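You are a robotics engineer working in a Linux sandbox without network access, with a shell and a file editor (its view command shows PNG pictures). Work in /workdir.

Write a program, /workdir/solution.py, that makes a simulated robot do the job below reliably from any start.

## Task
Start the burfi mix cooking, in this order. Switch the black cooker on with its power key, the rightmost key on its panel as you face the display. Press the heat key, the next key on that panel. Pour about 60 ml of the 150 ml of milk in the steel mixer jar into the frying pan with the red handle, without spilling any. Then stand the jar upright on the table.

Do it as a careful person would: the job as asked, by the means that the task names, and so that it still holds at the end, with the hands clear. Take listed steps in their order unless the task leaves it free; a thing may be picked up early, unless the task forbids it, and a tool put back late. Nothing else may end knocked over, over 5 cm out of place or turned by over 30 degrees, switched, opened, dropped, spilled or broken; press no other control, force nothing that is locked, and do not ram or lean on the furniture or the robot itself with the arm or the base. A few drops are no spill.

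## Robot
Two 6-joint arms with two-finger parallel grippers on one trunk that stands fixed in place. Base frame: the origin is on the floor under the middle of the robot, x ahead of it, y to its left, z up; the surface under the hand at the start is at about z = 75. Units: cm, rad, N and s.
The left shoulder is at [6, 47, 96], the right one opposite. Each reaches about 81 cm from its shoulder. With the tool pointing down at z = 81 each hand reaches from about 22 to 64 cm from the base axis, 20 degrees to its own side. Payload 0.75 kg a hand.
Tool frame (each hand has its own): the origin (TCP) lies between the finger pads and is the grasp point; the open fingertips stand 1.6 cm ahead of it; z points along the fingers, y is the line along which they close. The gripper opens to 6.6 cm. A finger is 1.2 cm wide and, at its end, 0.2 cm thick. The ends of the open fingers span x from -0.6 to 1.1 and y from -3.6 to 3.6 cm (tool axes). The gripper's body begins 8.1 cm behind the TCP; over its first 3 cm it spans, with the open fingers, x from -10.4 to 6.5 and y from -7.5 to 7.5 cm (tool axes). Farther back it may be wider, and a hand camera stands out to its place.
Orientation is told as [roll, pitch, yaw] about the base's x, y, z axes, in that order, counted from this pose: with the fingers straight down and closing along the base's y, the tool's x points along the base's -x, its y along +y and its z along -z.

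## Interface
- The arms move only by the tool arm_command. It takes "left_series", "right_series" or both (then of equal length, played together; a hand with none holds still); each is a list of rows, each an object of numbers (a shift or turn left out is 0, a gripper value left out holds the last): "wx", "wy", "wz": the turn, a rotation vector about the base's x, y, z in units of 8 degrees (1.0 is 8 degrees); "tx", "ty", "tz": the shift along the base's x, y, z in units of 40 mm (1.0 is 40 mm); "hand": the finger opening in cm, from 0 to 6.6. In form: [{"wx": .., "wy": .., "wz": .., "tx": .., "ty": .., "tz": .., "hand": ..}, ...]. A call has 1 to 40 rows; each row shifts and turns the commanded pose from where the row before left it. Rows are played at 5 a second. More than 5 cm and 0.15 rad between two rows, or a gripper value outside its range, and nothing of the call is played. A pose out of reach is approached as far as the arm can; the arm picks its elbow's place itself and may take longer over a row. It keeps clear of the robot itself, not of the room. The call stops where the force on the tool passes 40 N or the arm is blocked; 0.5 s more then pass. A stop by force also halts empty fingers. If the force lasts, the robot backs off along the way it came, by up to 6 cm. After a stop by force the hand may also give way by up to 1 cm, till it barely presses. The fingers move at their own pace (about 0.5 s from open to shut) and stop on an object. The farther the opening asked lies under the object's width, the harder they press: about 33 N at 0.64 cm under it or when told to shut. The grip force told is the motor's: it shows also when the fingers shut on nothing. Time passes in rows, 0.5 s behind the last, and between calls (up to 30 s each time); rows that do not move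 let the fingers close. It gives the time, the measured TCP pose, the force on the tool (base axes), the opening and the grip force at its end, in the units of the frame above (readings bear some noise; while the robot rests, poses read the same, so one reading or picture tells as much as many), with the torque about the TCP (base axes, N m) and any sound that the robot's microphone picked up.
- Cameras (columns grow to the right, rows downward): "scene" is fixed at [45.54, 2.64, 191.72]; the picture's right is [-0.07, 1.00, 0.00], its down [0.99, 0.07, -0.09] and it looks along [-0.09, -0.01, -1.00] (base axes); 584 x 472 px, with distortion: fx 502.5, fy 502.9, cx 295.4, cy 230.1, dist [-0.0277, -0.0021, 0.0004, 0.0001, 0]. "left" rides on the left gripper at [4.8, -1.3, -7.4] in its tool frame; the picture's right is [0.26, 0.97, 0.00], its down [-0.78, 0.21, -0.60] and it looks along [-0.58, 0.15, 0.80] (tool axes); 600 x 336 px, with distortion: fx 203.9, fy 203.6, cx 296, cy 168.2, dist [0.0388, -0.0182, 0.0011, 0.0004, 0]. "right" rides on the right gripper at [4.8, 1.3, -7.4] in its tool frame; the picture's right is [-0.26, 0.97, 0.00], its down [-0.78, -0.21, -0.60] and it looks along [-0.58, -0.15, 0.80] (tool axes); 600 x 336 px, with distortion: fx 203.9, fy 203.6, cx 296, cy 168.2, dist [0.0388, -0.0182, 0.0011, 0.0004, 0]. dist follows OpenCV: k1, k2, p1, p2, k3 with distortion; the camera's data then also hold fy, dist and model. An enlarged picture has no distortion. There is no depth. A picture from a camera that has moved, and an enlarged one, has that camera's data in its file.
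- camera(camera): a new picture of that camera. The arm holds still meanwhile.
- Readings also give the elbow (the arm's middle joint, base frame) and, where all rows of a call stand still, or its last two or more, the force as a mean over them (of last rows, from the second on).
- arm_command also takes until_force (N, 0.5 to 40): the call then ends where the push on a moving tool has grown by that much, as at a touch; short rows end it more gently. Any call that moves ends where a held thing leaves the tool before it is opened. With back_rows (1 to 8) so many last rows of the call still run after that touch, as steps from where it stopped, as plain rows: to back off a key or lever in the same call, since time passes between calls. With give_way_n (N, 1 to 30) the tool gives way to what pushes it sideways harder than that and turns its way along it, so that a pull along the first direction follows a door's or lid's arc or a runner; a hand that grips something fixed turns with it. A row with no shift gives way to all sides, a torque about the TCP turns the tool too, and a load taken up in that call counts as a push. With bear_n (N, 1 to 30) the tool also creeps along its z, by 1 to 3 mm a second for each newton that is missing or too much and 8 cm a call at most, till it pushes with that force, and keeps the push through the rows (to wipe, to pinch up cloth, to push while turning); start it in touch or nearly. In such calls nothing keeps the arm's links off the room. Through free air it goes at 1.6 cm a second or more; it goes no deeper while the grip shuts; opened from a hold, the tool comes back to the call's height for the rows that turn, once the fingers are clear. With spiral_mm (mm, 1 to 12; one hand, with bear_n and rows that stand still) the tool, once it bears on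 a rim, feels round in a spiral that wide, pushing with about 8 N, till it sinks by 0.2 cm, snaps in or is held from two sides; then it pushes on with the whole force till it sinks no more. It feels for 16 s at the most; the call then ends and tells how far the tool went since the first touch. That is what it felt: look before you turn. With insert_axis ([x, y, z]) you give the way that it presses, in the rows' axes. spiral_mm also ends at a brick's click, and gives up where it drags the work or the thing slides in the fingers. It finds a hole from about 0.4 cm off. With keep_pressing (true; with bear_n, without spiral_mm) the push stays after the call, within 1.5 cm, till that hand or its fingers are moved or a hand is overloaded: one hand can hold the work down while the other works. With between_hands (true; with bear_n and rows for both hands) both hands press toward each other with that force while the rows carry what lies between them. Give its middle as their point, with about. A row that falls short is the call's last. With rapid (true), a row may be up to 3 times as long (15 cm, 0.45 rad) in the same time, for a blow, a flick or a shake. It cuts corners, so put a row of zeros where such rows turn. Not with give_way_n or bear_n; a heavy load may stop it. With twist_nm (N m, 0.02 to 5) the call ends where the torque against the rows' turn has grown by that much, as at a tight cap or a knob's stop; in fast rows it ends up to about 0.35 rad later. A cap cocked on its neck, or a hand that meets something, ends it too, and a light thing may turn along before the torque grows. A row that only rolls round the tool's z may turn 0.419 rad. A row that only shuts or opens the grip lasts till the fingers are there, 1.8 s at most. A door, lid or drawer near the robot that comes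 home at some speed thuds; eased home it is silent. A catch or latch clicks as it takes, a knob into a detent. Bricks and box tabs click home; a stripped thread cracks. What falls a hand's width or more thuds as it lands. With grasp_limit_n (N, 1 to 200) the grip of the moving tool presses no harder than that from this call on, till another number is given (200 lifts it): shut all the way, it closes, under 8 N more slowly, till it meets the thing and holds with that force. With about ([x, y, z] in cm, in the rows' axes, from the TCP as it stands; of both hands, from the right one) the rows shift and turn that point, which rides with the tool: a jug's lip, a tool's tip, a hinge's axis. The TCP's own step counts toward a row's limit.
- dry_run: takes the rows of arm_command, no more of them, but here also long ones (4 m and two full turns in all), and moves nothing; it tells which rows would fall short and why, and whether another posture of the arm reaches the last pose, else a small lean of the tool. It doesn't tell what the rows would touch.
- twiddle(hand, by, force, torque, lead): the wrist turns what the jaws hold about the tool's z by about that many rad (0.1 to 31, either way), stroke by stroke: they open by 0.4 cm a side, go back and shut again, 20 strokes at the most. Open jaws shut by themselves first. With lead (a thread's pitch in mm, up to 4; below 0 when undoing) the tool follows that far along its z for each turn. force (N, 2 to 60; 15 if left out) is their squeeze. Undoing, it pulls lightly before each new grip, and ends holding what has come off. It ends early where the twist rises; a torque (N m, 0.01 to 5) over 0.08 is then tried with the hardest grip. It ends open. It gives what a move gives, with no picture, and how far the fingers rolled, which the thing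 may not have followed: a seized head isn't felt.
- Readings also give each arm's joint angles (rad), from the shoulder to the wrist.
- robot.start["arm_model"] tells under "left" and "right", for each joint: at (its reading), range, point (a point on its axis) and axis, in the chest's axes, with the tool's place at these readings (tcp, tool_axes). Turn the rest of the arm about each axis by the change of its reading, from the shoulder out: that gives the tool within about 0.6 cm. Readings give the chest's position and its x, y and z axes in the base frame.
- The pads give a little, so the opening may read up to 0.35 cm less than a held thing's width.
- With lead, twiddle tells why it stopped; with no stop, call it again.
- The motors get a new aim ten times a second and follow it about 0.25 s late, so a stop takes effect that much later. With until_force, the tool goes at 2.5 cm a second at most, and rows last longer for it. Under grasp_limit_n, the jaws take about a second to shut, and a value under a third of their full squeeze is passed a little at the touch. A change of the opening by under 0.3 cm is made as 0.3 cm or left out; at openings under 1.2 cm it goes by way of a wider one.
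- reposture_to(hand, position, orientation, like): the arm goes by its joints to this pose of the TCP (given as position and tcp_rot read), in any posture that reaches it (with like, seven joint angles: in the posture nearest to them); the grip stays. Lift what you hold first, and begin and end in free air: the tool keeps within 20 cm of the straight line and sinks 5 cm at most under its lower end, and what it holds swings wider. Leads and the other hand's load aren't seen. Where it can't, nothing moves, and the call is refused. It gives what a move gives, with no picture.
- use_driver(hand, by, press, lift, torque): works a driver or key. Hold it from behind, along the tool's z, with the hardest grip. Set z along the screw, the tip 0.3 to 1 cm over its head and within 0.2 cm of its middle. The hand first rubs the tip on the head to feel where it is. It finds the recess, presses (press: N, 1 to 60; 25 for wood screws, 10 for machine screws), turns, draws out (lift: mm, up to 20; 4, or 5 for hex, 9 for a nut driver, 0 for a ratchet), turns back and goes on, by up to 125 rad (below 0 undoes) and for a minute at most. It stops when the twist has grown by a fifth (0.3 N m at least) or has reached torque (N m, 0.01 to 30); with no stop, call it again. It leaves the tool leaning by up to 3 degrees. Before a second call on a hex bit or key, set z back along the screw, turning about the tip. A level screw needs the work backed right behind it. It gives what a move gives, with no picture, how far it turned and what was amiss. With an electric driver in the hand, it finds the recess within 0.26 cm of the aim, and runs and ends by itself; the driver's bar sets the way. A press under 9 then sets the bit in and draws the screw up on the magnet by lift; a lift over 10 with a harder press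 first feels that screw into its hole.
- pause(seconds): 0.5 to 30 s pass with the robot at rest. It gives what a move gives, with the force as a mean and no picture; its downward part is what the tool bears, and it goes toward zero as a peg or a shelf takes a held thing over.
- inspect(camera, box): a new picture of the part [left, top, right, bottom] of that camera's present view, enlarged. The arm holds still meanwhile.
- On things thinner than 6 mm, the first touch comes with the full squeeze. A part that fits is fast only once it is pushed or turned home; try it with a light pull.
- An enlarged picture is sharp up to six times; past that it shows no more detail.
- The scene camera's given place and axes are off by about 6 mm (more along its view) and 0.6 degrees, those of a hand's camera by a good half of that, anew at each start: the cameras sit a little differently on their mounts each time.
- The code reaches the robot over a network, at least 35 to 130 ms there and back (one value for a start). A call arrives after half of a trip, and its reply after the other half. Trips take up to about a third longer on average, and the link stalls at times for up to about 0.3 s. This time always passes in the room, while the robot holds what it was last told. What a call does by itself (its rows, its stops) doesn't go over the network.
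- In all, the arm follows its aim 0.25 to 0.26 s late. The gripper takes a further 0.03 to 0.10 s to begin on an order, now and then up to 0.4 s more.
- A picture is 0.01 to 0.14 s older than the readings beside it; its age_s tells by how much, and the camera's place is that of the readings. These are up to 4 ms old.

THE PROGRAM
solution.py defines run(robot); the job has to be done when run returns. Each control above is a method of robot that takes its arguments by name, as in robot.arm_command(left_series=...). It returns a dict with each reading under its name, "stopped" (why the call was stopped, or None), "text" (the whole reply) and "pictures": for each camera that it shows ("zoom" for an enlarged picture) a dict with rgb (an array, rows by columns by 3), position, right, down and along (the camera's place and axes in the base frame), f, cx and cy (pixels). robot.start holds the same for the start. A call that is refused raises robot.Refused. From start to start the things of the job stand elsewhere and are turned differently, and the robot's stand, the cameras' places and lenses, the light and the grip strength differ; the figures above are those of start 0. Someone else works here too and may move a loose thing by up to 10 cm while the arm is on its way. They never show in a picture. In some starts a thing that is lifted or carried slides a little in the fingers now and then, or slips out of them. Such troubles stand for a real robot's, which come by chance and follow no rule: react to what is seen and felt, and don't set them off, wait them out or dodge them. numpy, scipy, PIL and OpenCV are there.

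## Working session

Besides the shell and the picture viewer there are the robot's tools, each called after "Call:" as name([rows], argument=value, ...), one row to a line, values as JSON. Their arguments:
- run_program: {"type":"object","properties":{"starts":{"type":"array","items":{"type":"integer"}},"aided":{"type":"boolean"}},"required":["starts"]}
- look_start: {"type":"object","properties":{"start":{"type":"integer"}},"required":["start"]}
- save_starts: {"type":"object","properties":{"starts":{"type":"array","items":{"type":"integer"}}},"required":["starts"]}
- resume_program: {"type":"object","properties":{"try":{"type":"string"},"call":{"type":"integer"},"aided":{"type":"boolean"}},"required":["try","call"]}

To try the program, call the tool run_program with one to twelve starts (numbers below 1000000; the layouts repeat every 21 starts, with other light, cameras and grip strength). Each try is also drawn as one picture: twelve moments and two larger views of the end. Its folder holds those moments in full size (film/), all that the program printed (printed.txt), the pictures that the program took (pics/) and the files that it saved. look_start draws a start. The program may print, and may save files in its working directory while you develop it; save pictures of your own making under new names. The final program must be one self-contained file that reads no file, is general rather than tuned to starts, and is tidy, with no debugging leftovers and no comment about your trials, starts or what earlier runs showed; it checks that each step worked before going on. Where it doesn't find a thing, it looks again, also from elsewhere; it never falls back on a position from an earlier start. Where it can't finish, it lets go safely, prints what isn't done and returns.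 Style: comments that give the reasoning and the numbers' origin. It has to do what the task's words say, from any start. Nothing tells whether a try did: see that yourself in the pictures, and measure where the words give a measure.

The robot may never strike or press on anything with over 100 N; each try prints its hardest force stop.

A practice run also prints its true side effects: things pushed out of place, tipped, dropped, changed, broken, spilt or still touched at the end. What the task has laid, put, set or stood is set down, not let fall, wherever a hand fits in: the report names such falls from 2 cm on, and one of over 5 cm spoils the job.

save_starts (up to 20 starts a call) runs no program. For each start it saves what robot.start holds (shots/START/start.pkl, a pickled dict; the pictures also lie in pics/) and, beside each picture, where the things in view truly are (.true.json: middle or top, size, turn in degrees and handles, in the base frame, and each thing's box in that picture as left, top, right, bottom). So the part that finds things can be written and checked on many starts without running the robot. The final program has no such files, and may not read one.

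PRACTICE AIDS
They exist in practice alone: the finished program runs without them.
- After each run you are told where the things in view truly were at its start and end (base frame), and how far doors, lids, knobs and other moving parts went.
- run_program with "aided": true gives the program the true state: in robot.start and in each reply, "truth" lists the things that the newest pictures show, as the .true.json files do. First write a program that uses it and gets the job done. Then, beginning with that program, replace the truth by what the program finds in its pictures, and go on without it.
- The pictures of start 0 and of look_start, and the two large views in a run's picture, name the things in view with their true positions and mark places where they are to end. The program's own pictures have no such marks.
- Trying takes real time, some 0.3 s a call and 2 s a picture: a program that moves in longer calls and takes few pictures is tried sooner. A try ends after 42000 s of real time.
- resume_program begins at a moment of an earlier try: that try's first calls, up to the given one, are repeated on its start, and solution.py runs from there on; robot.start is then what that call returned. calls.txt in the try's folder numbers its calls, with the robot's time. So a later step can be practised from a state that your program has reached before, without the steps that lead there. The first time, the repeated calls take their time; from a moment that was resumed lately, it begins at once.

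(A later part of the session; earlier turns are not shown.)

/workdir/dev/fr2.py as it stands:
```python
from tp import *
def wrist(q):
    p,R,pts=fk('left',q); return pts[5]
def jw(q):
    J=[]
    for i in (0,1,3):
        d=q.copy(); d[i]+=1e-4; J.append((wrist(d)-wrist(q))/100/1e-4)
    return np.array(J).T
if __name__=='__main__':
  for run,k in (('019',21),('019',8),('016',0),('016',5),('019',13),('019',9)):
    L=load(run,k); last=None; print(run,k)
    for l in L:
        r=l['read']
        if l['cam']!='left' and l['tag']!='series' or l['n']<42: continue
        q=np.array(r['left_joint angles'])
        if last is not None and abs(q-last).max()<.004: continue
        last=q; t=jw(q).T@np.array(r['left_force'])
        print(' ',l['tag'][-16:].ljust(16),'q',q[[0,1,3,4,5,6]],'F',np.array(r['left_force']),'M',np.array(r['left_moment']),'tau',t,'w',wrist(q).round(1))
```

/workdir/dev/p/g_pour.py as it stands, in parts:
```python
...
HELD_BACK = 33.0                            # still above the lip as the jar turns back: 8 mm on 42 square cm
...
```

Call:
run_program(starts=[300,301,302,303,304,305,306,307,308,309,310,311])

```text
start 300: the program ran to its end; ended at 163 s after 116 calls; force stops 0; side effects: none; picture: runs/024_start300/film.png
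truly, at the start (base frame, cm): power key middle [31.5, -7.5, 81.1], slid to -0.0 (shut 0.0, open 0.0); heat key middle [31.5, -5.2, 81.1], slid to -0.0 (shut 0.0, open 0.0); mixer jar middle [29.4, 28.2, 80.1], turned -8.0 degrees; frying pan middle [54.1, 0.9, 85.4], turned -12.0 degrees; minus key middle [31.5, 17.5, 81.1], slid to -0.0 (shut 0.0, open 0.0); plus key middle [31.5, 15.2, 81.1], slid to -0.0 (shut 0.0, open 0.0); induction cooker middle [48.2, 5.0, 78.1], turned 90.0 degrees; checked towel middle [30.5, -24.2, 75.4], its own corners [[36.2, -34.8, 75.1], [35.9, -12.4, 75.1], [24.0, -14.0, 76.3], [24.4, -35.9, 75.7]], 34% lying open; ghee lump middle [46.2, -17.2, 76.3]; flowered plate middle [48.7, -19.1, 76.0], turned 90.0 degrees; white plate middle [54.9, 35.5, 76.0], turned 90.0 degrees; polythene sheet middle [52.3, -16.7, 76.4], its own corners [[58.5, -20.9, 77.1], [51.3, -9.4, 77.6], [51.4, -10.7, 77.7], [56.8, -20.8, 79.7]], 44% lying open; wooden paddle middle [38.2, 51.2, 75.5], turned 90.0 degrees
truly, at the end (base frame, cm): power key middle [31.5, -7.5, 81.1], slid to -0.0 (shut 0.0, open 0.0); heat key middle [31.5, -5.2, 81.1], slid to -0.0 (shut 0.0, open 0.0); mixer jar middle [29.9, 27.8, 80.1], turned -9.0 degrees; frying pan middle [54.1, 0.9, 85.4], turned -12.0 degrees; grinding rotor middle [29.9, 27.8, 79.0], turned to 0.2 degrees (shut 0.0, open 360.0); minus key middle [31.5, 17.5, 81.1], slid to -0.0 (shut 0.0, open 0.0); plus key middle [31.5, 15.2, 81.1], slid to -0.0 (shut 0.0, open 0.0); ghee jar lid middle [29.5, -56.5, 84.4], turned -110.0 degrees; steel tumbler middle [30.5, -46.0, 80.0], turned 90.0 degrees; ghee jar middle [29.5, -56.5, 79.9], turned -110.0 degrees; mixer jar lid middle [27.8, 52.5, 76.9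], turned 90.0 degrees; wooden paddle middle [38.2, 51.2, 75.5], turned 90.0 degrees; cardamom jar lid middle [31.0, -66.5, 83.2], turned -120.0 degrees; checked towel middle [30.5, -24.2, 75.4], its own corners [[36.2, -34.8, 75.1], [35.9, -12.4, 75.1], [24.0, -14.0, 76.3], [24.4, -35.9, 75.7]], 34% lying open; cardamom jar middle [31.0, -66.5, 79.3], turned -120.0 degrees; peanut bowl middle [49.0, -40.5, 77.1], turned 90.0 degrees
truly, parts that move: power key slides from 0 (shut) to 0 (open) mm: -0 at the start, -0 to -0 on the way, -0 at the end; heat key slides from 0 (shut) to 0 (open) mm: -0 at the start, -0 to -0 on the way, -0 at the end; minus key slides from 0 (shut) to 0 (open) mm: -0 at the start, -0 to -0 on the way, -0 at the end; plus key slides from 0 (shut) to 0 (open) mm: -0 at the start, -0 to -0 on the way, -0 at the end; speed knob turns from 0 (shut) to 120 (open) degrees: 0 at the start, 0 to 0 on the way, 0 at the end; grinding rotor turns from 0 (shut) to 360 (open) degrees: 0.3 at the start, 0.2 to 0.3 on the way, 0.2 at the end
Both keys were pressed, 69 ml were poured, and the jar stands upright.

start 301: the program ran to its end; ended at 102 s after 81 calls; force stops 0; side effects: none; picture: runs/024_start301/film.png
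truly, at the start (base frame, cm): power key middle [36.5, -12.5, 81.1], slid to -0.0 (shut 0.0, open 0.0); heat key middle [36.5, -10.2, 81.1], slid to -0.0 (shut 0.0, open 0.0); mixer jar middle [33.8, 27.4, 80.1], turned 13.0 degrees; frying pan middle [47.7, -2.1, 85.4], turned -97.0 degrees; plus key middle [36.4, 10.2, 81.1], slid to -0.0 (shut 0.0, open 0.0); minus key middle [36.4, 12.5, 81.1], slid to -0.0 (shut 0.0, open 0.0); induction cooker middle [53.2, 0.0, 78.1], turned 90.0 degrees; checked towel middle [35.5, -29.2, 75.4], its own corners [[41.2, -39.8, 75.1], [41.0, -17.4, 75.1], [29.1, -19.0, 76.3], [29.4, -40.9, 75.7]], 34% lying open; ghee lump middle [51.2, -22.2, 76.3]; flowered plate middle [53.7, -24.1, 76.0], turned 90.0 degrees; polythene sheet middle [57.3, -21.7, 76.4], its own corners [[63.5, -25.9, 77.1], [56.3, -14.4, 77.6], [56.4, -15.7, 77.7], [61.8, -25.8, 79.7]], 44% lying open
truly, at the end (base frame, cm): power key middle [36.5, -12.5, 81.1], slid to -0.0 (shut 0.0, open 0.0); heat key middle [36.5, -10.2, 81.1], slid to -0.0 (shut 0.0, open 0.0); mixer jar middle [34.0, 27.3, 80.1], turned 6.0 degrees; frying pan middle [47.7, -2.1, 85.4], turned -97.0 degrees; minus key middle [36.4, 12.5, 81.1], slid to -0.0 (shut 0.0, open 0.0); plus key middle [36.4, 10.2, 81.1], slid to -0.0 (shut 0.0, open 0.0); steel tumbler middle [35.5, -51.0, 80.0], turned 90.0 degrees; ghee jar lid middle [34.5, -61.5, 84.4], turned -110.0 degrees; mixer jar lid middle [32.8, 47.5, 76.9], turned 90.0 degrees; wooden paddle middle [43.2, 46.3, 75.5], turned 90.0 degrees; checked towel middle [35.5, -29.2, 75.4], its own corners [[41.2, -39.8, 75.1], [41.0, -17.4, 75.1], [29.1, -19.0, 76.3], [29.4, -40.9, 75.7]], 34% lying open; ghee jar middle [34.5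, -61.5, 79.9], turned -110.0 degrees; speed knob middle [33.4, 57.7, 80.0], turned to 0.0 degrees (shut 0.0, open 120.0); cardamom jar lid middle [36.0, -71.5, 83.2], turned -120.0 degrees; burfi portion middle [51.7, 49.9, 77.1]; white plate middle [59.9, 30.5, 76.0], turned 90.0 degrees
truly, parts that move: power key slides from 0 (shut) to 0 (open) mm: -0 at the start, -0 to -0 on the way, -0 at the end; heat key slides from 0 (shut) to 0 (open) mm: -0 at the start, -0 to -0 on the way, -0 at the end; plus key slides from 0 (shut) to 0 (open) mm: -0 at the start, -0 to -0 on the way, -0 at the end; minus key slides from 0 (shut) to 0 (open) mm: -0 at the start, -0 to -0 on the way, -0 at the end; speed knob turns from 0 (shut) to 120 (open) degrees: 0 at the start, 0 to 0 on the way, 0 at the end; grinding rotor turns from 0 (shut) to 360 (open) degrees: -0.1 at the start, -0.1 to -0 on the way, -0 at the end
Both keys were pressed, 68 ml were poured, and the jar stands upright.

start 302: the program ran to its end; ended at 101 s after 82 calls; force stops 0; side effects: none; picture: runs/024_start302/film.png
truly, at the start (base frame, cm): power key middle [36.5, -12.5, 81.1], slid to -0.0 (shut 0.0, open 0.0); heat key middle [36.5, -10.2, 81.1], slid to -0.0 (shut 0.0, open 0.0); mixer jar middle [41.1, 26.2, 80.1], turned 35.0 degrees; frying pan middle [54.6, -1.9, 85.4], turned -111.0 degrees; minus key middle [36.4, 12.5, 81.1], slid to -0.0 (shut 0.0, open 0.0); plus key middle [36.4, 10.2, 81.1], slid to -0.0 (shut 0.0, open 0.0); checked towel middle [35.5, -29.2, 75.4], its own corners [[41.2, -39.8, 75.1], [41.0, -17.4, 75.1], [29.1, -19.0, 76.3], [29.4, -40.9, 75.7]], 34% lying open; induction cooker middle [53.2, 0.0, 78.1], turned 90.0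 degrees; ghee lump middle [51.2, -22.2, 76.3]; flowered plate middle [53.7, -24.1, 76.0], turned 90.0 degrees; polythene sheet middle [57.3, -21.7, 76.4], its own corners [[63.5, -25.9, 77.1], [56.3, -14.4, 77.6], [56.4, -15.7, 77.7], [61.8, -25.8, 79.7]], 44% lying open
truly, at the end (base frame, cm): power key middle [36.5, -12.5, 81.1], slid to -0.0 (shut 0.0, open 0.0); heat key middle [36.5, -10.2, 81.1], slid to -0.0 (shut 0.0, open 0.0); mixer jar middle [41.1, 25.9, 80.1], turned 31.0 degrees; frying pan middle [54.6, -1.9, 85.4], turned -111.0 degrees; grinding rotor middle [41.1, 25.9, 79.0], turned to -0.0 degrees (shut 0.0, open 360.0); minus key middle [36.4, 12.5, 81.1], slid to -0.0 (shut 0.0, open 0.0); plus key middle [36.4, 10.2, 81.1], slid to -0.0 (shut 0.0, open 0.0); wooden paddle middle [43.2, 46.3, 75.5], turned 90.0 degrees; steel tumbler middle [35.5, -51.0, 80.0], turned 90.0 degrees; mixer jar lid middle [32.8, 47.5, 76.9], turned 90.0 degrees; ghee jar lid middle [34.5, -61.5, 84.4], turned -110.0 degrees; white plate middle [59.9, 30.5, 76.0], turned 90.0 degrees; checked towel middle [35.5, -29.2, 75.4], its own corners [[41.2, -39.8, 75.1], [41.0, -17.4, 75.1], [29.1, -19.0, 76.3], [29.4, -40.9, 75.7]], 34% lying open; ghee jar middle [34.5, -61.5, 79.9], turned -110.0 degrees; speed knob middle [33.4, 57.7, 80.0], turned to 0.0 degrees (shut 0.0, open 120.0); induction cooker middle [53.2, 0.0, 78.1], turned 90.0 degrees
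truly, parts that move: power key slides from 0 (shut) to 0 (open) mm: -0 at the start, -0 to -0 on the way, -0 at the end; heat key slides from 0 (shut) to 0 (open) mm: -0 at the start, -0 to -0 on the way, -0 at the end; minus key slides from 0 (shut) to 0 (open) mm: -0 at the start, -0 to -0 on the way, -0 at the end; plus key slides from 0 (shut) to 0 (open) mm: -0 at the start, -0 to -0 on the way, -0 at the end; speed knob turns from 0 (shut) to 120 (open) degrees: 0 at the start, 0 to 0 on the way, 0 at the end; grinding rotor turns from 0 (shut) to 360 (open) degrees: 0 at the start, 0 to 0 on the way, -0 at the end
Both keys were pressed, 59 ml were poured, and the jar stands upright.

start 303: the program ran to its end; ended at 106 s after 81 calls; force stops 0; side effects: none; picture: runs/024_start303/film.png
truly, at the start (base frame, cm): power key middle [31.4, -7.5, 81.1], slid to -0.0 (shut 0.0, open 0.0); heat key middle [31.4, -5.2, 81.1], slid to -0.0 (shut 0.0, open 0.0); mixer jar middle [26.5, 38.1, 80.1], turned -37.0 degrees; frying pan middle [41.1, 7.3, 85.4], turned -105.0 degrees; induction cooker middle [48.2, 5.0, 78.1], turned 90.0 degrees; checked towel middle [30.5, -24.2, 75.4], its own corners [[36.2, -34.8, 75.1], [35.9, -12.4, 75.1], [24.0, -14.0, 76.3], [24.4, -35.9, 75.7]], 34% lying open; ghee lump middle [46.2, -17.2, 76.3]; white plate middle [54.9, 35.5, 76.0], turned 90.0 degrees; flowered plate middle [48.7, -19.1, 76.0], turned 90.0 degrees; wooden paddle middle [38.2, 51.2, 75.5], turned 90.0 degrees; polythene sheet middle [52.3, -16.7, 76.4], its own corners [[58.5, -20.9, 77.1], [51.3, -9.4, 77.6], [51.4, -10.7, 77.7], [56.8, -20.8, 79.7]], 44% lying open; mixer jar lid middle [27.8, 52.5, 76.9], turned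 90.0 degrees; burfi portion middle [46.8, 54.9, 77.1]
truly, at the end (base frame, cm): power key middle [31.4, -7.5, 81.1], slid to -0.0 (shut 0.0, open 0.0); heat key middle [31.5, -5.2, 81.1], slid to -0.0 (shut 0.0, open 0.0); mixer jar middle [26.6, 38.0, 80.1], turned -44.0 degrees; frying pan middle [41.1, 7.3, 85.4], turned -105.0 degrees; ghee jar lid middle [29.5, -56.5, 84.4], turned -110.0 degrees; steel tumbler middle [30.5, -46.0, 80.0], turned 90.0 degrees; mixer jar lid middle [27.8, 52.5, 76.9], turned 90.0 degrees; minus key middle [31.5, 17.5, 81.1], slid to -0.0 (shut 0.0, open 0.0); plus key middle [31.5, 15.2, 81.1], slid to -0.0 (shut 0.0, open 0.0); wooden paddle middle [38.2, 51.2, 75.5], turned 90.0 degrees; ghee jar middle [29.5, -56.5, 79.9], turned -110.0 degrees; speed knob middle [28.4, 62.7, 80.0], turned to 0.0 degrees (shut 0.0, open 120.0); cardamom jar lid middle [31.0, -66.5, 83.2], turned -120.0 degrees; checked towel middle [30.5, -24.2, 75.4], its own corners [[36.2, -34.8, 75.1], [35.9, -12.4, 75.1], [24.0, -14.0, 76.3], [24.4, -35.9, 75.7]], 34% lying open; burfi portion middle [46.8, 54.9, 77.1]; cardamom jar middle [31.0, -66.5, 79.3], turned -120.0 degrees
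truly, parts that move: power key slides from 0 (shut) to 0 (open) mm: -0 at the start, -0 to -0 on the way, -0 at the end; heat key slides from 0 (shut) to 0 (open) mm: -0 at the start, -0 to -0 on the way, -0 at the end; speed knob turns from 0 (shut) to 120 (open) degrees: 0 at the start, 0 to 0 on the way, 0 at the end; plus key slides from 0 (shut) to 0 (open) mm: -0 at the start, -0 to -0 on the way, -0 at the end; minus key slides from 0 (shut) to 0 (open) mm: -0 at the start, -0 to -0 on the way, -0 at the end; grinding rotor turns from 0 (shut) to 360 (open) degrees: -0.1 at the start, -0.1 to -0.1 on the way, -0.1 at the end
Both keys were pressed, 65 ml were poured, and the jar stands upright.

start 304: the program ran to its end; ended at 104 s after 81 calls; force stops 0; side effects: none; picture: runs/024_start304/film.png
truly, at the start (base frame, cm): power key middle [31.5, -7.5, 81.1], slid to -0.0 (shut 0.0, open 0.0); heat key middle [31.5, -5.2, 81.1], slid to -0.0 (shut 0.0, open 0.0); mixer jar middle [28.6, 38.3, 80.1], turned 92.0 degrees; frying pan middle [47.6, 10.6, 85.4], turned 174.0 degrees; minus key middle [31.5, 17.5, 81.1], slid to -0.0 (shut 0.0, open 0.0); plus key middle [31.5, 15.2, 81.1], slid to -0.0 (shut 0.0, open 0.0); induction cooker middle [48.2, 5.0, 78.1], turned 90.0 degrees; checked towel middle [30.5, -24.2, 75.4], its own corners [[36.2, -34.8, 75.1], [35.9, -12.4, 75.1], [24.0, -14.0, 76.3], [24.4, -35.9, 75.7]], 34% lying open; ghee lump middle [46.2, -17.2, 76.3]; flowered plate middle [48.7, -19.1, 76.0], turned 90.0 degrees; polythene sheet middle [52.3, -16.7, 76.4], its own corners [[58.5, -20.9, 77.1], [51.3, -9.4, 77.6], [51.4, -10.7, 77.7], [56.8, -20.8, 79.7]], 44% lying open
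truly, at the end (base frame, cm): power key middle [31.5, -7.5, 81.1], slid to -0.0 (shut 0.0, open 0.0); heat key middle [31.5, -5.2, 81.1], slid to -0.0 (shut 0.0, open 0.0); mixer jar middle [28.6, 38.1, 80.1], turned 83.0 degrees; frying pan middle [47.6, 10.6, 85.4], turned 174.0 degrees; ghee jar lid middle [29.5, -56.5, 84.4], turned -110.0 degrees; mixer jar lid middle [27.8, 52.5, 76.9], turned 90.0 degrees; steel tumbler middle [30.5, -46.0, 80.0], turned 90.0 degrees; minus key middle [31.5, 17.5, 81.1], slid to -0.0 (shut 0.0, open 0.0); wooden paddle middle [38.2, 51.2, 75.5], turned 90.0 degrees; plus key middle [31.5, 15.2, 81.1], slid to -0.0 (shut 0.0, open 0.0); speed knob middle [28.4, 62.7, 80.0], turned to 0.0 degrees (shut 0.0, open 120.0); ghee jar middle [29.5, -56.5, 79.9], turned -110.0 degrees; cardamom jar lid middle [31.0, -66.5, 83.2], turned -120.0 degrees; checked towel middle [30.5, -24.2, 75.4], its own corners [[36.2, -34.8, 75.1], [35.9, -12.4, 75.1], [24.0, -14.0, 76.3], [24.4, -35.9, 75.7]], 34% lying open; burfi portion middle [46.8, 54.9, 77.1]; cardamom jar middle [31.0, -66.5, 79.3], turned -120.0 degrees
truly, parts that move: power key slides from 0 (shut) to 0 (open) mm: -0 at the start, -0 to -0 on the way, -0 at the end; heat key slides from 0 (shut) to 0 (open) mm: -0 at the start, -0 to -0 on the way, -0 at the end; minus key slides from 0 (shut) to 0 (open) mm: -0 at the start, -0 to -0 on the way, -0 at the end; plus key slides from 0 (shut) to 0 (open) mm: -0 at the start, -0 to -0 on the way, -0 at the end; speed knob turns from 0 (shut) to 120 (open) degrees: 0 at the start, 0 to 0 on the way, 0 at the end; grinding rotor turns from 0 (shut) to 360 (open) degrees: -0.4 at the start, -0.4 to -0.4 on the way, -0.4 at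 the end
Both keys were pressed, 66 ml were poured, and the jar stands upright.

start 305: the program ran to its end; ended at 101 s after 81 calls; force stops 0; side effects: none; picture: runs/024_start305/film.png
truly, at the start (base frame, cm): power key middle [31.5, -17.5, 81.1], slid to -0.0 (shut 0.0, open 0.0); heat key middle [31.5, -15.2, 81.1], slid to -0.0 (shut 0.0, open 0.0); mixer jar middle [27.9, 18.5, 80.1], turned 127.0 degrees; frying pan middle [53.1, -1.5, 85.4], turned -87.0 degrees; minus key middle [31.5, 7.5, 81.1], slid to -0.0 (shut 0.0, open 0.0); plus key middle [31.5, 5.2, 81.1], slid to -0.0 (shut 0.0, open 0.0); induction cooker middle [48.2, -5.0, 78.1], turned 90.0 degrees; ghee lump middle [46.2, -27.2, 76.3]; checked towel middle [30.5, -34.2, 75.4], its own corners [[36.2, -44.8, 75.1], [35.9, -22.4, 75.1], [24.0, -24.0, 76.3], [24.4, -45.9, 75.7]], 34% lying open; flowered plate middle [48.7, -29.1, 76.0], turned 90.0 degrees; polythene sheet middle [52.3, -26.7, 76.4], its own corners [[58.5, -30.9, 77.1], [51.3, -19.4, 77.6], [51.4, -20.7, 77.7], [56.8, -30.8, 79.7]], 44% lying open; white plate middle [54.9, 25.5, 76.0], turned 90.0 degrees
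truly, at the end (base frame, cm): power key middle [31.5, -17.5, 81.1], slid to -0.0 (shut 0.0, open 0.0); heat key middle [31.5, -15.2, 81.1], slid to -0.0 (shut 0.0, open 0.0); mixer jar middle [27.7, 18.3, 80.1], turned 124.0 degrees; frying pan middle [53.1, -1.5, 85.4], turned -87.0 degrees; grinding rotor middle [27.7, 18.3, 79.0], turned to -0.0 degrees (shut 0.0, open 360.0); minus key middle [31.5, 7.5, 81.1], slid to -0.0 (shut 0.0, open 0.0); plus key middle [31.5, 5.2, 81.1], slid to -0.0 (shut 0.0, open 0.0); steel tumbler middle [30.5, -56.0, 80.0], turned 90.0 degrees; checked towel middle [30.5, -34.2, 75.4], its own corners [[36.2, -44.8, 75.1], [35.9, -22.4, 75.1], [24.0, -24.0, 76.3], [24.4, -45.9, 75.7]], 34% lying open; ghee jar lid middle [29.5, -66.5, 84.4], turned -110.0 degrees; mixer jar lid middle [27.8, 42.5, 76.9], turned 90.0 degrees; wooden paddle middle [38.2, 41.2, 75.5], turned 90.0 degrees; ghee jar middle [29.5, -66.5, 79.9], turned -110.0 degrees; ghee lump middle [46.2, -27.2, 76.3]; peanut bowl middle [49.0, -50.5, 77.1], turned 90.0 degrees; speed knob middle [28.4, 52.7, 80.0], turned to 0.0 degrees (shut 0.0, open 120.0)
truly, parts that move: power key slides from 0 (shut) to 0 (open) mm: -0 at the start, -0 to -0 on the way, -0 at the end; heat key slides from 0 (shut) to 0 (open) mm: -0 at the start, -0 to -0 on the way, -0 at the end; minus key slides from 0 (shut) to 0 (open) mm: -0 at the start, -0 to -0 on the way, -0 at the end; plus key slides from 0 (shut) to 0 (open) mm: -0 at the start, -0 to -0 on the way, -0 at the end; speed knob turns from 0 (shut) to 120 (open) degrees: 0 at the start, 0 to 0 on the way, 0 at the end; grinding rotor turns from 0 (shut) to 360 (open) degrees: -0 at the start, -0 to -0 on the way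, -0 at the end
Both keys were pressed, 69 ml were poured, and the jar stands upright.

start 306: the program ran to its end; ended at 106 s after 81 calls; force stops 0; side effects: none; picture: runs/024_start306/film.png
truly, at the start (base frame, cm): power key middle [36.5, -7.5, 81.1], slid to -0.0 (shut 0.0, open 0.0); heat key middle [36.5, -5.2, 81.1], slid to -0.0 (shut 0.0, open 0.0); mixer jar middle [30.5, 38.1, 80.1], turned -105.0 degrees; frying pan middle [53.4, 10.2, 85.4], turned 7.0 degrees; minus key middle [36.4, 17.5, 81.1], slid to -0.0 (shut 0.0, open 0.0); plus key middle [36.4, 15.2, 81.1], slid to -0.0 (shut 0.0, open 0.0); checked towel middle [35.5, -24.2, 75.4], its own corners [[41.2, -34.8, 75.1], [40.9, -12.4, 75.1], [29.1, -14.0, 76.3], [29.4, -35.9, 75.7]], 34% lying open; induction cooker middle [53.2, 5.0, 78.1], turned 90.0 degrees; ghee lump middle [51.2, -17.2, 76.3]; flowered plate middle [53.7, -19.1, 76.0], turned 90.0 degrees; polythene sheet middle [57.3, -16.7, 76.4], its own corners [[63.5, -20.9, 77.1], [56.3, -9.4, 77.6], [56.4, -10.7, 77.7], [61.8, -20.8, 79.7]], 44% lying open
truly, at the end (base frame, cm): power key middle [36.5, -7.5, 81.1], slid to -0.0 (shut 0.0, open 0.0); heat key middle [36.5, -5.2, 81.1], slid to -0.0 (shut 0.0, open 0.0); mixer jar middle [30.7, 38.1, 80.1], turned -111.0 degrees; frying pan middle [53.4, 10.2, 85.4], turned 7.0 degrees; mixer jar lid middle [32.8, 52.5, 76.9], turned 90.0 degrees; ghee jar lid middle [34.5, -56.5, 84.4], turned -110.0 degrees; steel tumbler middle [35.5, -46.0, 80.0], turned 90.0 degrees; minus key middle [36.4, 17.5, 81.1], slid to -0.0 (shut 0.0, open 0.0); plus key middle [36.4, 15.2, 81.1], slid to -0.0 (shut 0.0, open 0.0); wooden paddle middle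 [43.2, 51.3, 75.5], turned 90.0 degrees; speed knob middle [33.4, 62.7, 80.0], turned to 0.0 degrees (shut 0.0, open 120.0); ghee jar middle [34.5, -56.5, 79.9], turned -110.0 degrees; cardamom jar lid middle [36.0, -66.5, 83.2], turned -120.0 degrees; checked towel middle [35.5, -24.2, 75.4], its own corners [[41.2, -34.8, 75.1], [40.9, -12.4, 75.1], [29.1, -14.0, 76.3], [29.4, -35.9, 75.7]], 34% lying open; burfi portion middle [51.7, 54.9, 77.1]; cardamom jar middle [36.0, -66.5, 79.3], turned -120.0 degrees
truly, parts that move: power key slides from 0 (shut) to 0 (open) mm: -0 at the start, -0 to -0 on the way, -0 at the end; heat key slides from 0 (shut) to 0 (open) mm: -0 at the start, -0 to -0 on the way, -0 at the end; minus key slides from 0 (shut) to 0 (open) mm: -0 at the start, -0 to -0 on the way, -0 at the end; plus key slides from 0 (shut) to 0 (open) mm: -0 at the start, -0 to -0 on the way, -0 at the end; speed knob turns from 0 (shut) to 120 (open) degrees: 0 at the start, 0 to 0 on the way, 0 at the end; grinding rotor turns from 0 (shut) to 360 (open) degrees: 0 at the start, 0 to 0 on the way, 0 at the end
Both keys were pressed, 69 ml were poured, and the jar stands upright.

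start 307: the program ran to its end; ended at 104 s after 82 calls; force stops 0; side effects: none; picture: runs/024_start307/film.png
truly, at the start (base frame, cm): power key middle [31.5, -12.5, 81.1], slid to -0.0 (shut 0.0, open 0.0); heat key middle [31.5, -10.2, 81.1], slid to -0.0 (shut 0.0, open 0.0); mixer jar middle [26.9, 25.6, 80.1], turned 86.0 degrees; frying pan middle [54.2, 1.5, 85.4], turned -116.0 degrees; minus key middle [31.5, 12.5, 81.1], slid to -0.0 (shut 0.0, open 0.0); plus key middle [31.5, 10.2, 81.1], slid to -0.0 (shut 0.0, open 0.0); induction cooker middle [48.2, 0.0, 78.1], turned 90.0 degrees; checked towel middle [30.5, -29.2, 75.4], its own corners [[36.2, -39.8, 75.1], [35.9, -17.4, 75.1], [24.0, -19.0, 76.3], [24.4, -40.9, 75.7]], 34% lying open; ghee lump middle [46.2, -22.2, 76.3]; flowered plate middle [48.7, -24.1, 76.0], turned 90.0 degrees; polythene sheet middle [52.3, -21.7, 76.4], its own corners [[58.5, -25.9, 77.1], [51.3, -14.4, 77.6], [51.4, -15.7, 77.7], [56.8, -25.8, 79.7]], 44% lying open; white plate middle [54.9, 30.5, 76.0], turned 90.0 degrees; wooden paddle middle [38.2, 46.2, 75.5], turned 90.0 degrees
truly, at the end (base frame, cm): power key middle [31.5, -12.5, 81.1], slid to -0.0 (shut 0.0, open 0.0); heat key middle [31.5, -10.2, 81.1], slid to -0.0 (shut 0.0, open 0.0); mixer jar middle [27.1, 25.4, 80.1], turned 82.0 degrees; frying pan middle [54.2, 1.5, 85.4], turned -116.0 degrees; grinding rotor middle [27.1, 25.4, 79.0], turned to 0.0 degrees (shut 0.0, open 360.0); minus key middle [31.5, 12.5, 81.1], slid to -0.0 (shut 0.0, open 0.0); plus key middle [31.5, 10.2, 81.1], slid to -0.0 (shut 0.0, open 0.0); steel tumbler middle [30.5, -51.0, 80.0], turned 90.0 degrees; ghee jar lid middle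 [29.5, -61.5, 84.4], turned -110.0 degrees; mixer jar lid middle [27.8, 47.5, 76.9], turned 90.0 degrees; checked towel middle [30.5, -29.2, 75.4], its own corners [[36.2, -39.8, 75.1], [35.9, -17.4, 75.1], [24.0, -19.0, 76.3], [24.4, -40.9, 75.7]], 34% lying open; ghee jar middle [29.5, -61.5, 79.9], turned -110.0 degrees; wooden paddle middle [38.2, 46.2, 75.5], turned 90.0 degrees; speed knob middle [28.4, 57.7, 80.0], turned to 0.0 degrees (shut 0.0, open 120.0); cardamom jar lid middle [31.0, -71.5, 83.2], turned -120.0 degrees; peanut bowl middle [49.0, -45.5, 77.1], turned 90.0 degrees
truly, parts that move: power key slides from 0 (shut) to 0 (open) mm: -0 at the start, -0 to -0 on the way, -0 at the end; heat key slides from 0 (shut) to 0 (open) mm: -0 at the start, -0 to -0 on the way, -0 at the end; minus key slides from 0 (shut) to 0 (open) mm: -0 at the start, -0 to -0 on the way, -0 at the end; plus key slides from 0 (shut) to 0 (open) mm: -0 at the start, -0 to -0 on the way, -0 at the end; speed knob turns from 0 (shut) to 120 (open) degrees: 0 at the start, 0 to 0 on the way, 0 at the end; grinding rotor turns from 0 (shut) to 360 (open) degrees: 0 at the start, 0 to 0 on the way, 0 at the end
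Both keys were pressed, 63 ml were poured, and the jar stands upright.

start 308: the program ran to its end; ended at 111 s after 87 calls; force stops 0; side effects: none; picture: runs/024_start308/film.png
truly, at the start (base frame, cm): power key middle [31.5, -12.5, 81.1], slid to -0.0 (shut 0.0, open 0.0); heat key middle [31.5, -10.2, 81.1], slid to -0.0 (shut 0.0, open 0.0); mixer jar middle [26.6, 23.7, 80.1], turned 17.0 degrees; frying pan middle [56.0, 6.2, 85.4], turned 1.0 degrees; minus key middle [31.4, 12.5, 81.1], slid to -0.0 (shut 0.0, open 0.0); plus key middle [31.4, 10.2, 81.1], slid to -0.0 (shut 0.0, open 0.0); checked towel middle [30.5, -29.2, 75.4], its own corners [[36.2, -39.8, 75.1], [36.0, -17.4, 75.1], [24.1, -19.0, 76.3], [24.4, -40.9, 75.7]], 34% lying open; induction cooker middle [48.2, 0.0, 78.1], turned 90.0 degrees; ghee lump middle [46.2, -22.2, 76.3]; flowered plate middle [48.7, -24.1, 76.0], turned 90.0 degrees; polythene sheet middle [52.3, -21.7, 76.4], its own corners [[58.5, -25.9, 77.1], [51.3, -14.4, 77.6], [51.4, -15.7, 77.7], [56.8, -25.8, 79.7]], 44% lying open
truly, at the end (base frame, cm): power key middle [31.5, -12.5, 81.1], slid to -0.0 (shut 0.0, open 0.0); heat key middle [31.5, -10.2, 81.1], slid to -0.0 (shut 0.0, open 0.0); mixer jar middle [26.6, 23.6, 80.1], turned 8.0 degrees; frying pan middle [56.0, 6.2, 85.4], turned 1.0 degrees; minus key middle [31.4, 12.5, 81.1], slid to -0.0 (shut 0.0, open 0.0); plus key middle [31.4, 10.2, 81.1], slid to -0.0 (shut 0.0, open 0.0); steel tumbler middle [30.5, -51.0, 80.0], turned 90.0 degrees; ghee jar lid middle [29.5, -61.5, 84.4], turned -110.0 degrees; checked towel middle [30.5, -29.2, 75.4], its own corners [[36.2, -39.8, 75.1], [36.0, -17.4, 75.1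], [24.1, -19.0, 76.3], [24.4, -40.9, 75.7]], 34% lying open; mixer jar lid middle [27.8, 47.5, 76.9], turned 90.0 degrees; ghee jar middle [29.5, -61.5, 79.9], turned -110.0 degrees; wooden paddle middle [38.2, 46.3, 75.5], turned 90.0 degrees; cardamom jar lid middle [31.0, -71.5, 83.2], turned -120.0 degrees; peanut bowl middle [49.0, -45.5, 77.1], turned 90.0 degrees; speed knob middle [28.4, 57.7, 80.0], turned to 0.0 degrees (shut 0.0, open 120.0); ghee lump middle [46.2, -22.2, 76.3]
truly, parts that move: power key slides from 0 (shut) to 0 (open) mm: -0 at the start, -0 to -0 on the way, -0 at the end; heat key slides from 0 (shut) to 0 (open) mm: -0 at the start, -0 to -0 on the way, -0 at the end; minus key slides from 0 (shut) to 0 (open) mm: -0 at the start, -0 to -0 on the way, -0 at the end; plus key slides from 0 (shut) to 0 (open) mm: -0 at the start, -0 to -0 on the way, -0 at the end; speed knob turns from 0 (shut) to 120 (open) degrees: 0 at the start, 0 to 0 on the way, 0 at the end; grinding rotor turns from 0 (shut) to 360 (open) degrees: -1.2 at the start, -1.2 to -1.1 on the way, -1.1 at the end
Both keys were pressed, 67 ml were poured, and the jar stands upright.

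start 309: the program ran to its end; ended at 102 s after 80 calls; force stops 0; side effects: none; picture: runs/024_start309/film.png
truly, at the start (base frame, cm): power key middle [31.5, -7.5, 81.1], slid to -0.0 (shut 0.0, open 0.0); heat key middle [31.5, -5.2, 81.1], slid to -0.0 (shut 0.0, open 0.0); mixer jar middle [26.0, 36.3, 80.1], turned -156.0 degrees; frying pan middle [49.7, 8.1, 85.4], turned -25.0 degrees; minus key middle [31.5, 17.5, 81.1], slid to -0.0 (shut 0.0, open 0.0); plus key middle [31.5, 15.2, 81.1], slid to -0.0 (shut 0.0, open 0.0); induction cooker middle [48.2, 5.0, 78.1], turned 90.0 degrees; ghee lump middle [46.2, -17.2, 76.3]; checked towel middle [30.5, -24.2, 75.4], its own corners [[36.2, -34.8, 75.1], [35.9, -12.4, 75.1], [24.0, -14.0, 76.3], [24.4, -35.9, 75.7]], 34% lying open; white plate middle [54.9, 35.5, 76.0], turned 90.0 degrees; flowered plate middle [48.7, -19.1, 76.0], turned 90.0 degrees; wooden paddle middle [38.2, 51.2, 75.5], turned 90.0 degrees; polythene sheet middle [52.3, -16.7, 76.4], its own corners [[58.5, -20.9, 77.1], [51.3, -9.4, 77.6], [51.4, -10.7, 77.7], [56.8, -20.8, 79.7]], 44% lying open; mixer jar lid middle [27.8, 52.5, 76.9], turned 90.0 degrees; burfi portion middle [46.8, 54.9, 77.1]
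truly, at the end (base frame, cm): power key middle [31.5, -7.5, 81.1], slid to -0.0 (shut 0.0, open 0.0); heat key middle [31.5, -5.2, 81.1], slid to -0.0 (shut 0.0, open 0.0); mixer jar middle [26.2, 36.2, 80.1], turned -165.0 degrees; frying pan middle [49.7, 8.1, 85.4], turned -25.0 degrees; ghee jar lid middle [29.5, -56.5, 84.4], turned -110.0 degrees; steel tumbler middle [30.5, -46.0, 80.0], turned 90.0 degrees; minus key middle [31.5, 17.5, 81.1], slid to -0.0 (shut 0.0, open 0.0); mixer jar lid middle [27.8, 52.5, 76.9], turned 90.0 degrees; plus key middle [31.5, 15.2, 81.1], slid to -0.0 (shut 0.0, open 0.0); ghee jar middle [29.5, -56.5, 79.9], turned -110.0 degrees; wooden paddle middle [38.2, 51.2, 75.5], turned 90.0 degrees; speed knob middle [28.4, 62.7, 80.0], turned to 0.0 degrees (shut 0.0, open 120.0); cardamom jar lid middle [31.0, -66.5, 83.2], turned -120.0 degrees; checked towel middle [30.5, -24.2, 75.4], its own corners [[36.2, -34.8, 75.1], [35.9, -12.4, 75.1], [24.0, -14.0, 76.3], [24.4, -35.9, 75.7]], 34% lying open; cardamom jar middle [31.0, -66.5, 79.3], turned -120.0 degrees; peanut bowl middle [49.0, -40.5, 77.1], turned 90.0 degrees
truly, parts that move: power key slides from 0 (shut) to 0 (open) mm: -0 at the start, -0 to -0 on the way, -0 at the end; heat key slides from 0 (shut) to 0 (open) mm: -0 at the start, -0 to -0 on the way, -0 at the end; minus key slides from 0 (shut) to 0 (open) mm: -0 at the start, -0 to -0 on the way, -0 at the end; plus key slides from 0 (shut) to 0 (open) mm: -0 at the start, -0 to -0 on the way, -0 at the end; speed knob turns from 0 (shut) to 120 (open) degrees: 0 at the start, 0 to 0 on the way, 0 at the end; grinding rotor turns from 0 (shut) to 360 (open) degrees: -0.8 at the start, -0.8 to -0.8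 on the way, -0.8 at the end
Both keys were pressed, 56 ml were poured, and the jar stands upright.

start 310: the program ran to its end; ended at 107 s after 81 calls; force stops 0; side effects: none; picture: runs/024_start310/film.png
truly, at the start (base frame, cm): power key middle [31.5, -7.5, 81.1], slid to -0.0 (shut 0.0, open 0.0); heat key middle [31.5, -5.2, 81.1], slid to -0.0 (shut 0.0, open 0.0); mixer jar middle [25.3, 31.5, 80.1], turned 108.0 degrees; frying pan middle [56.0, 3.1, 85.4], turned -87.0 degrees; minus key middle [31.4, 17.5, 81.1], slid to -0.0 (shut 0.0, open 0.0); plus key middle [31.4, 15.2, 81.1], slid to -0.0 (shut 0.0, open 0.0); checked towel middle [30.5, -24.2, 75.4], its own corners [[36.2, -34.8, 75.1], [35.9, -12.4, 75.1], [24.1, -14.0, 76.3], [24.4, -35.9, 75.7]], 34% lying open; induction cooker middle [48.2, 5.0, 78.1], turned 90.0 degrees; ghee lump middle [46.2, -17.2, 76.3]; flowered plate middle [48.7, -19.1, 76.0], turned 90.0 degrees; polythene sheet middle [52.3, -16.7, 76.4], its own corners [[58.5, -20.9, 77.1], [51.3, -9.4, 77.6], [51.4, -10.7, 77.7], [56.8, -20.8, 79.7]], 44% lying open; white plate middle [54.9, 35.5, 76.0], turned 90.0 degrees; wooden paddle middle [38.2, 51.3, 75.5], turned 90.0 degrees; mixer jar lid middle [27.8, 52.5, 76.9], turned 90.0 degrees
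truly, at the end (base frame, cm): power key middle [31.5, -7.5, 81.1], slid to -0.0 (shut 0.0, open 0.0); heat key middle [31.5, -5.2, 81.1], slid to -0.0 (shut 0.0, open 0.0); mixer jar middle [25.4, 31.3, 80.1], turned 106.0 degrees; frying pan middle [56.0, 3.1, 85.4], turned -87.0 degrees; minus key middle [31.4, 17.5, 81.1], slid to -0.0 (shut 0.0, open 0.0); ghee jar lid middle [29.5, -56.5, 84.4], turned -110.0 degrees; plus key middle [31.4, 15.2, 81.1], slid to -0.0 (shut 0.0, open 0.0); steel tumbler middle [30.5, -46.0, 80.0], turned 90.0 degrees; ghee jar middle [29.5, -56.5, 79.9], turned -110.0 degrees; mixer jar lid middle [27.8, 52.5, 76.9], turned 90.0 degrees; cardamom jar lid middle [31.0, -66.5, 83.2], turned -120.0 degrees; wooden paddle middle [38.2, 51.3, 75.5], turned 90.0 degrees; checked towel middle [30.5, -24.2, 75.4], its own corners [[36.2, -34.8, 75.1], [35.9, -12.4, 75.1], [24.1, -14.0, 76.3], [24.4, -35.9, 75.7]], 34% lying open; speed knob middle [28.4, 62.7, 80.0], turned to 0.0 degrees (shut 0.0, open 120.0); cardamom jar middle [31.0, -66.5, 79.3], turned -120.0 degrees; peanut bowl middle [49.0, -40.5, 77.1], turned 90.0 degrees
truly, parts that move: power key slides from 0 (shut) to 0 (open) mm: -0 at the start, -0 to -0 on the way, -0 at the end; heat key slides from 0 (shut) to 0 (open) mm: -0 at the start, -0 to -0 on the way, -0 at the end; minus key slides from 0 (shut) to 0 (open) mm: -0 at the start, -0 to -0 on the way, -0 at the end; plus key slides from 0 (shut) to 0 (open) mm: -0 at the start, -0 to -0 on the way, -0 at the end; speed knob turns from 0 (shut) to 120 (open) degrees: 0 at the start, 0 to 0 on the way, 0 at the end; grinding rotor turns from 0 (shut) to 360 (open) degrees: 0 at the start, 0 to 0 on the way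, 0 at the end
Both keys were pressed, 55 ml were poured, and the jar stands upright.

start 311: the program ran to its end; ended at 104 s after 82 calls; force stops 0; side effects: none; picture: runs/024_start311/film.png
truly, at the start (base frame, cm): power key middle [31.4, -17.5, 81.1], slid to -0.0 (shut 0.0, open 0.0); heat key middle [31.4, -15.2, 81.1], slid to -0.0 (shut 0.0, open 0.0); mixer jar middle [33.7, 18.6, 80.1], turned -28.0 degrees; frying pan middle [42.2, -5.4, 85.4], turned -68.0 degrees; minus key middle [31.4, 7.5, 81.1], slid to -0.0 (shut 0.0, open 0.0); ghee lump middle [46.2, -27.2, 76.3]; checked towel middle [30.5, -34.2, 75.4], its own corners [[36.2, -44.8, 75.1], [35.9, -22.4, 75.1], [24.0, -24.0, 76.3], [24.4, -45.9, 75.7]], 34% lying open; flowered plate middle [48.7, -29.1, 76.0], turned 90.0 degrees; polythene sheet middle [52.3, -26.7, 76.4], its own corners [[58.5, -30.9, 77.1], [51.3, -19.4, 77.6], [51.4, -20.7, 77.7], [56.8, -30.8, 79.7]], 44% lying open; induction cooker middle [48.2, -5.0, 78.1], turned 90.0 degrees; peanut bowl middle [49.0, -50.5, 77.1], turned 90.0 degrees; steel tumbler middle [30.5, -56.0, 80.0], turned 90.0 degrees
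truly, at the end (base frame, cm): power key middle [31.5, -17.5, 81.1], slid to -0.0 (shut 0.0, open 0.0); heat key middle [31.5, -15.2, 81.1], slid to -0.0 (shut 0.0, open 0.0); mixer jar middle [33.9, 18.6, 80.1], turned -33.0 degrees; frying pan middle [42.2, -5.4, 85.4], turned -68.0 degrees; grinding rotor middle [33.9, 18.6, 79.0], turned to 0.0 degrees (shut 0.0, open 360.0); minus key middle [31.5, 7.5, 81.1], slid to -0.0 (shut 0.0, open 0.0); plus key middle [31.5, 5.2, 81.1], slid to -0.0 (shut 0.0, open 0.0); steel tumbler middle [30.5, -56.0, 80.0], turned 90.0 degrees; checked towel middle [30.5, -34.2, 75.4], its own corners [[36.2, -44.8, 75.1], [35.9, -22.4, 75.1], [24.0, -24.0, 76.3], [24.4, -45.9, 75.7]], 34% lying open; mixer jar lid middle [27.8, 42.5, 76.9], turned 90.0 degrees; wooden paddle middle [38.2, 41.2, 75.5], turned 90.0 degrees; ghee jar lid middle [29.5, -66.5, 84.4], turned -110.0 degrees; white plate middle [54.9, 25.5, 76.0], turned 90.0 degrees; ghee jar middle [29.5, -66.5, 79.9], turned -110.0 degrees; induction cooker middle [48.2, -5.0, 78.1], turned 90.0 degrees; speed knob middle [28.4, 52.7, 80.0], turned to 0.0 degrees (shut 0.0, open 120.0)
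truly, parts that move: power key slides from 0 (shut) to 0 (open) mm: -0 at the start, -0 to -0 on the way, -0 at the end; heat key slides from 0 (shut) to 0 (open) mm: -0 at the start, -0 to -0 on the way, -0 at the end; minus key slides from 0 (shut) to 0 (open) mm: -0 at the start, -0 to -0 on the way, -0 at the end; speed knob turns from 0 (shut) to 120 (open) degrees: 0 at the start, 0 to 0 on the way, 0 at the end; plus key slides from 0 (shut) to 0 (open) mm: -0 at the start, -0 to -0 on the way, -0 at the end; grinding rotor turns from 0 (shut) to 360 (open) degrees: 0 at the start, 0 to 0 on the way, 0 at the end
Both keys were pressed, 67 ml were poured, and the jar stands upright.
```

```bash
cd /workdir/dev
python t34.py 24; python t31.py 024 300 301 302 303 304 305 306 307 308 309 310 311
```

```text
24 300 L 6 before 146 poured 47.5 | rad  -1.2 tan  -3.1 hinge   1.3 | stood rad  -0.8 tan  -2.1 zerr 0.1
24 301 L 7 before 149 poured 68.2 | rad  -0.2 tan  -2.7 hinge   0.3 | stood rad  -0.4 tan  -1.4 zerr 0.2
24 302 L 8 before 149 poured 59.1 | rad  -2.6 tan   1.8 hinge   2.5 | stood rad  -2.7 tan   0.8 zerr 0.6
24 303 L 9 before 151 poured 65.4 | rad   0.2 tan   0.7 hinge  -0.2 | stood rad   0.3 tan   0.6 zerr 0.4
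24 304 L10 before 149 poured 65.6 | rad  -1.8 tan   2.2 hinge   1.6 | stood rad  -1.9 tan   2.0 zerr 0.6
24 305 L11 before 148 poured 69.2 | rad   0.2 tan   0.8 hinge  -0.2 | stood rad   0.4 tan   1.4 zerr 0.5
24 306 L12 before 150 poured 68.6 | rad   0.4 tan  -0.7 hinge  -0.4 | stood rad   0.5 tan  -1.0 zerr 0.3
24 307 L13 before 149 poured 62.9 | rad  -2.8 tan  -0.8 hinge   2.8 | stood rad  -2.6 tan  -1.1 zerr 0.4
24 308 L14 before 151 poured 67.3 | rad   0.7 tan   1.6 hinge  -0.7 | stood rad   0.1 tan   0.5 zerr 0.4
24 309 L15 before 149 poured 56.5 | rad   0.3 tan  -1.3 hinge  -0.2 | stood rad   0.2 tan   0.4 zerr 0.5
24 310 L16 before 151 poured 54.5 | rad   0.2 tan  -2.4 hinge  -0.1 | stood rad   0.2 tan  -0.1 zerr 0.4
24 311 L17 before 150 poured 66.7 | rad  -1.5 tan  -8.3 hinge   1.7 | stood rad  -1.0 tan  -6.0 zerr -0.4
== 300 zerr   0.1 panerr [1.1 1.9] gauges [(146, 1.72), (98, 1.72), (77, 1.78)]
   gauge est 21.1 q 1.55 1.75 up [-3.2 -0.8]
   gauge est 22.6 q 1.55 1.60 up [-3.6 -1.4]
== 301 zerr   0.2 panerr [-0.4 -0.4] gauges [(149, 1.86), (81, 1.84)]
   gauge est 22.4 q 1.65 1.67 up [-2.3 -1.4]
== 302 zerr   0.6 panerr [0.7 0.2] gauges [(149, 1.77), (90, 1.7)]
   gauge est 19.8 q 1.66 1.60 up [-0.4  3.1]
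== 303 zerr   0.4 panerr [ 0.8 -1.8] gauges [(151, 1.74), (85, 1.74)]
   gauge est 22.6 q 1.62 1.63 up [0.7 0.3]
== 304 zerr   0.6 panerr [-2.1  0.3] gauges [(149, 1.72), (84, 1.67)]
   gauge est 20.6 q 1.67 1.51 up [0.3 2.9]
== 305 zerr   0.5 panerr [ 0.9 -0.2] gauges [(148, 1.93), (79, 1.86)]
   gauge est 23.0 q 1.84 1.55 up [0.7 0.4]
== 306 zerr   0.3 panerr [0.5 0.5] gauges [(150, 1.76), (81, 1.68)]
   gauge est 22.3 q 1.53 1.56 up [-0.3 -0.8]
== 307 zerr   0.4 panerr [ 0.6 -1.5] gauges [(149, 1.75), (86, 1.84)]
   gauge est 21.3 q 1.68 1.56 up [-2.5  1.5]
== 308 zerr   0.4 panerr [0.7 0.3] gauges [(151, 1.56), (84, 1.65)]
   gauge est 20.5 q 1.54 1.20 up [2.  0.8]
   gauge est 18.1 q 1.56 1.29 up [1.8 0.6]
   gauge est 13.9 q 1.55 1.36 up [1.7 0.5]
== 309 zerr   0.5 panerr [0.6 0.4] gauges [(149, 1.74), (92, 1.75)]
   gauge est 23.4 q 1.67 1.58 up [-0.8 -1.1]
== 310 zerr   0.4 panerr [ 0.3 -0.1] gauges [(151, 1.53), (96, 1.55)]
   gauge est 23.5 q 1.39 1.53 up [-1.5 -1.8]
== 311 zerr  -0.4 panerr [0.3 0.1] gauges [(150, 1.57), (83, 1.57)]
   gauge est 24.3 q 1.33 1.40 up [-8.1 -2. ]
```

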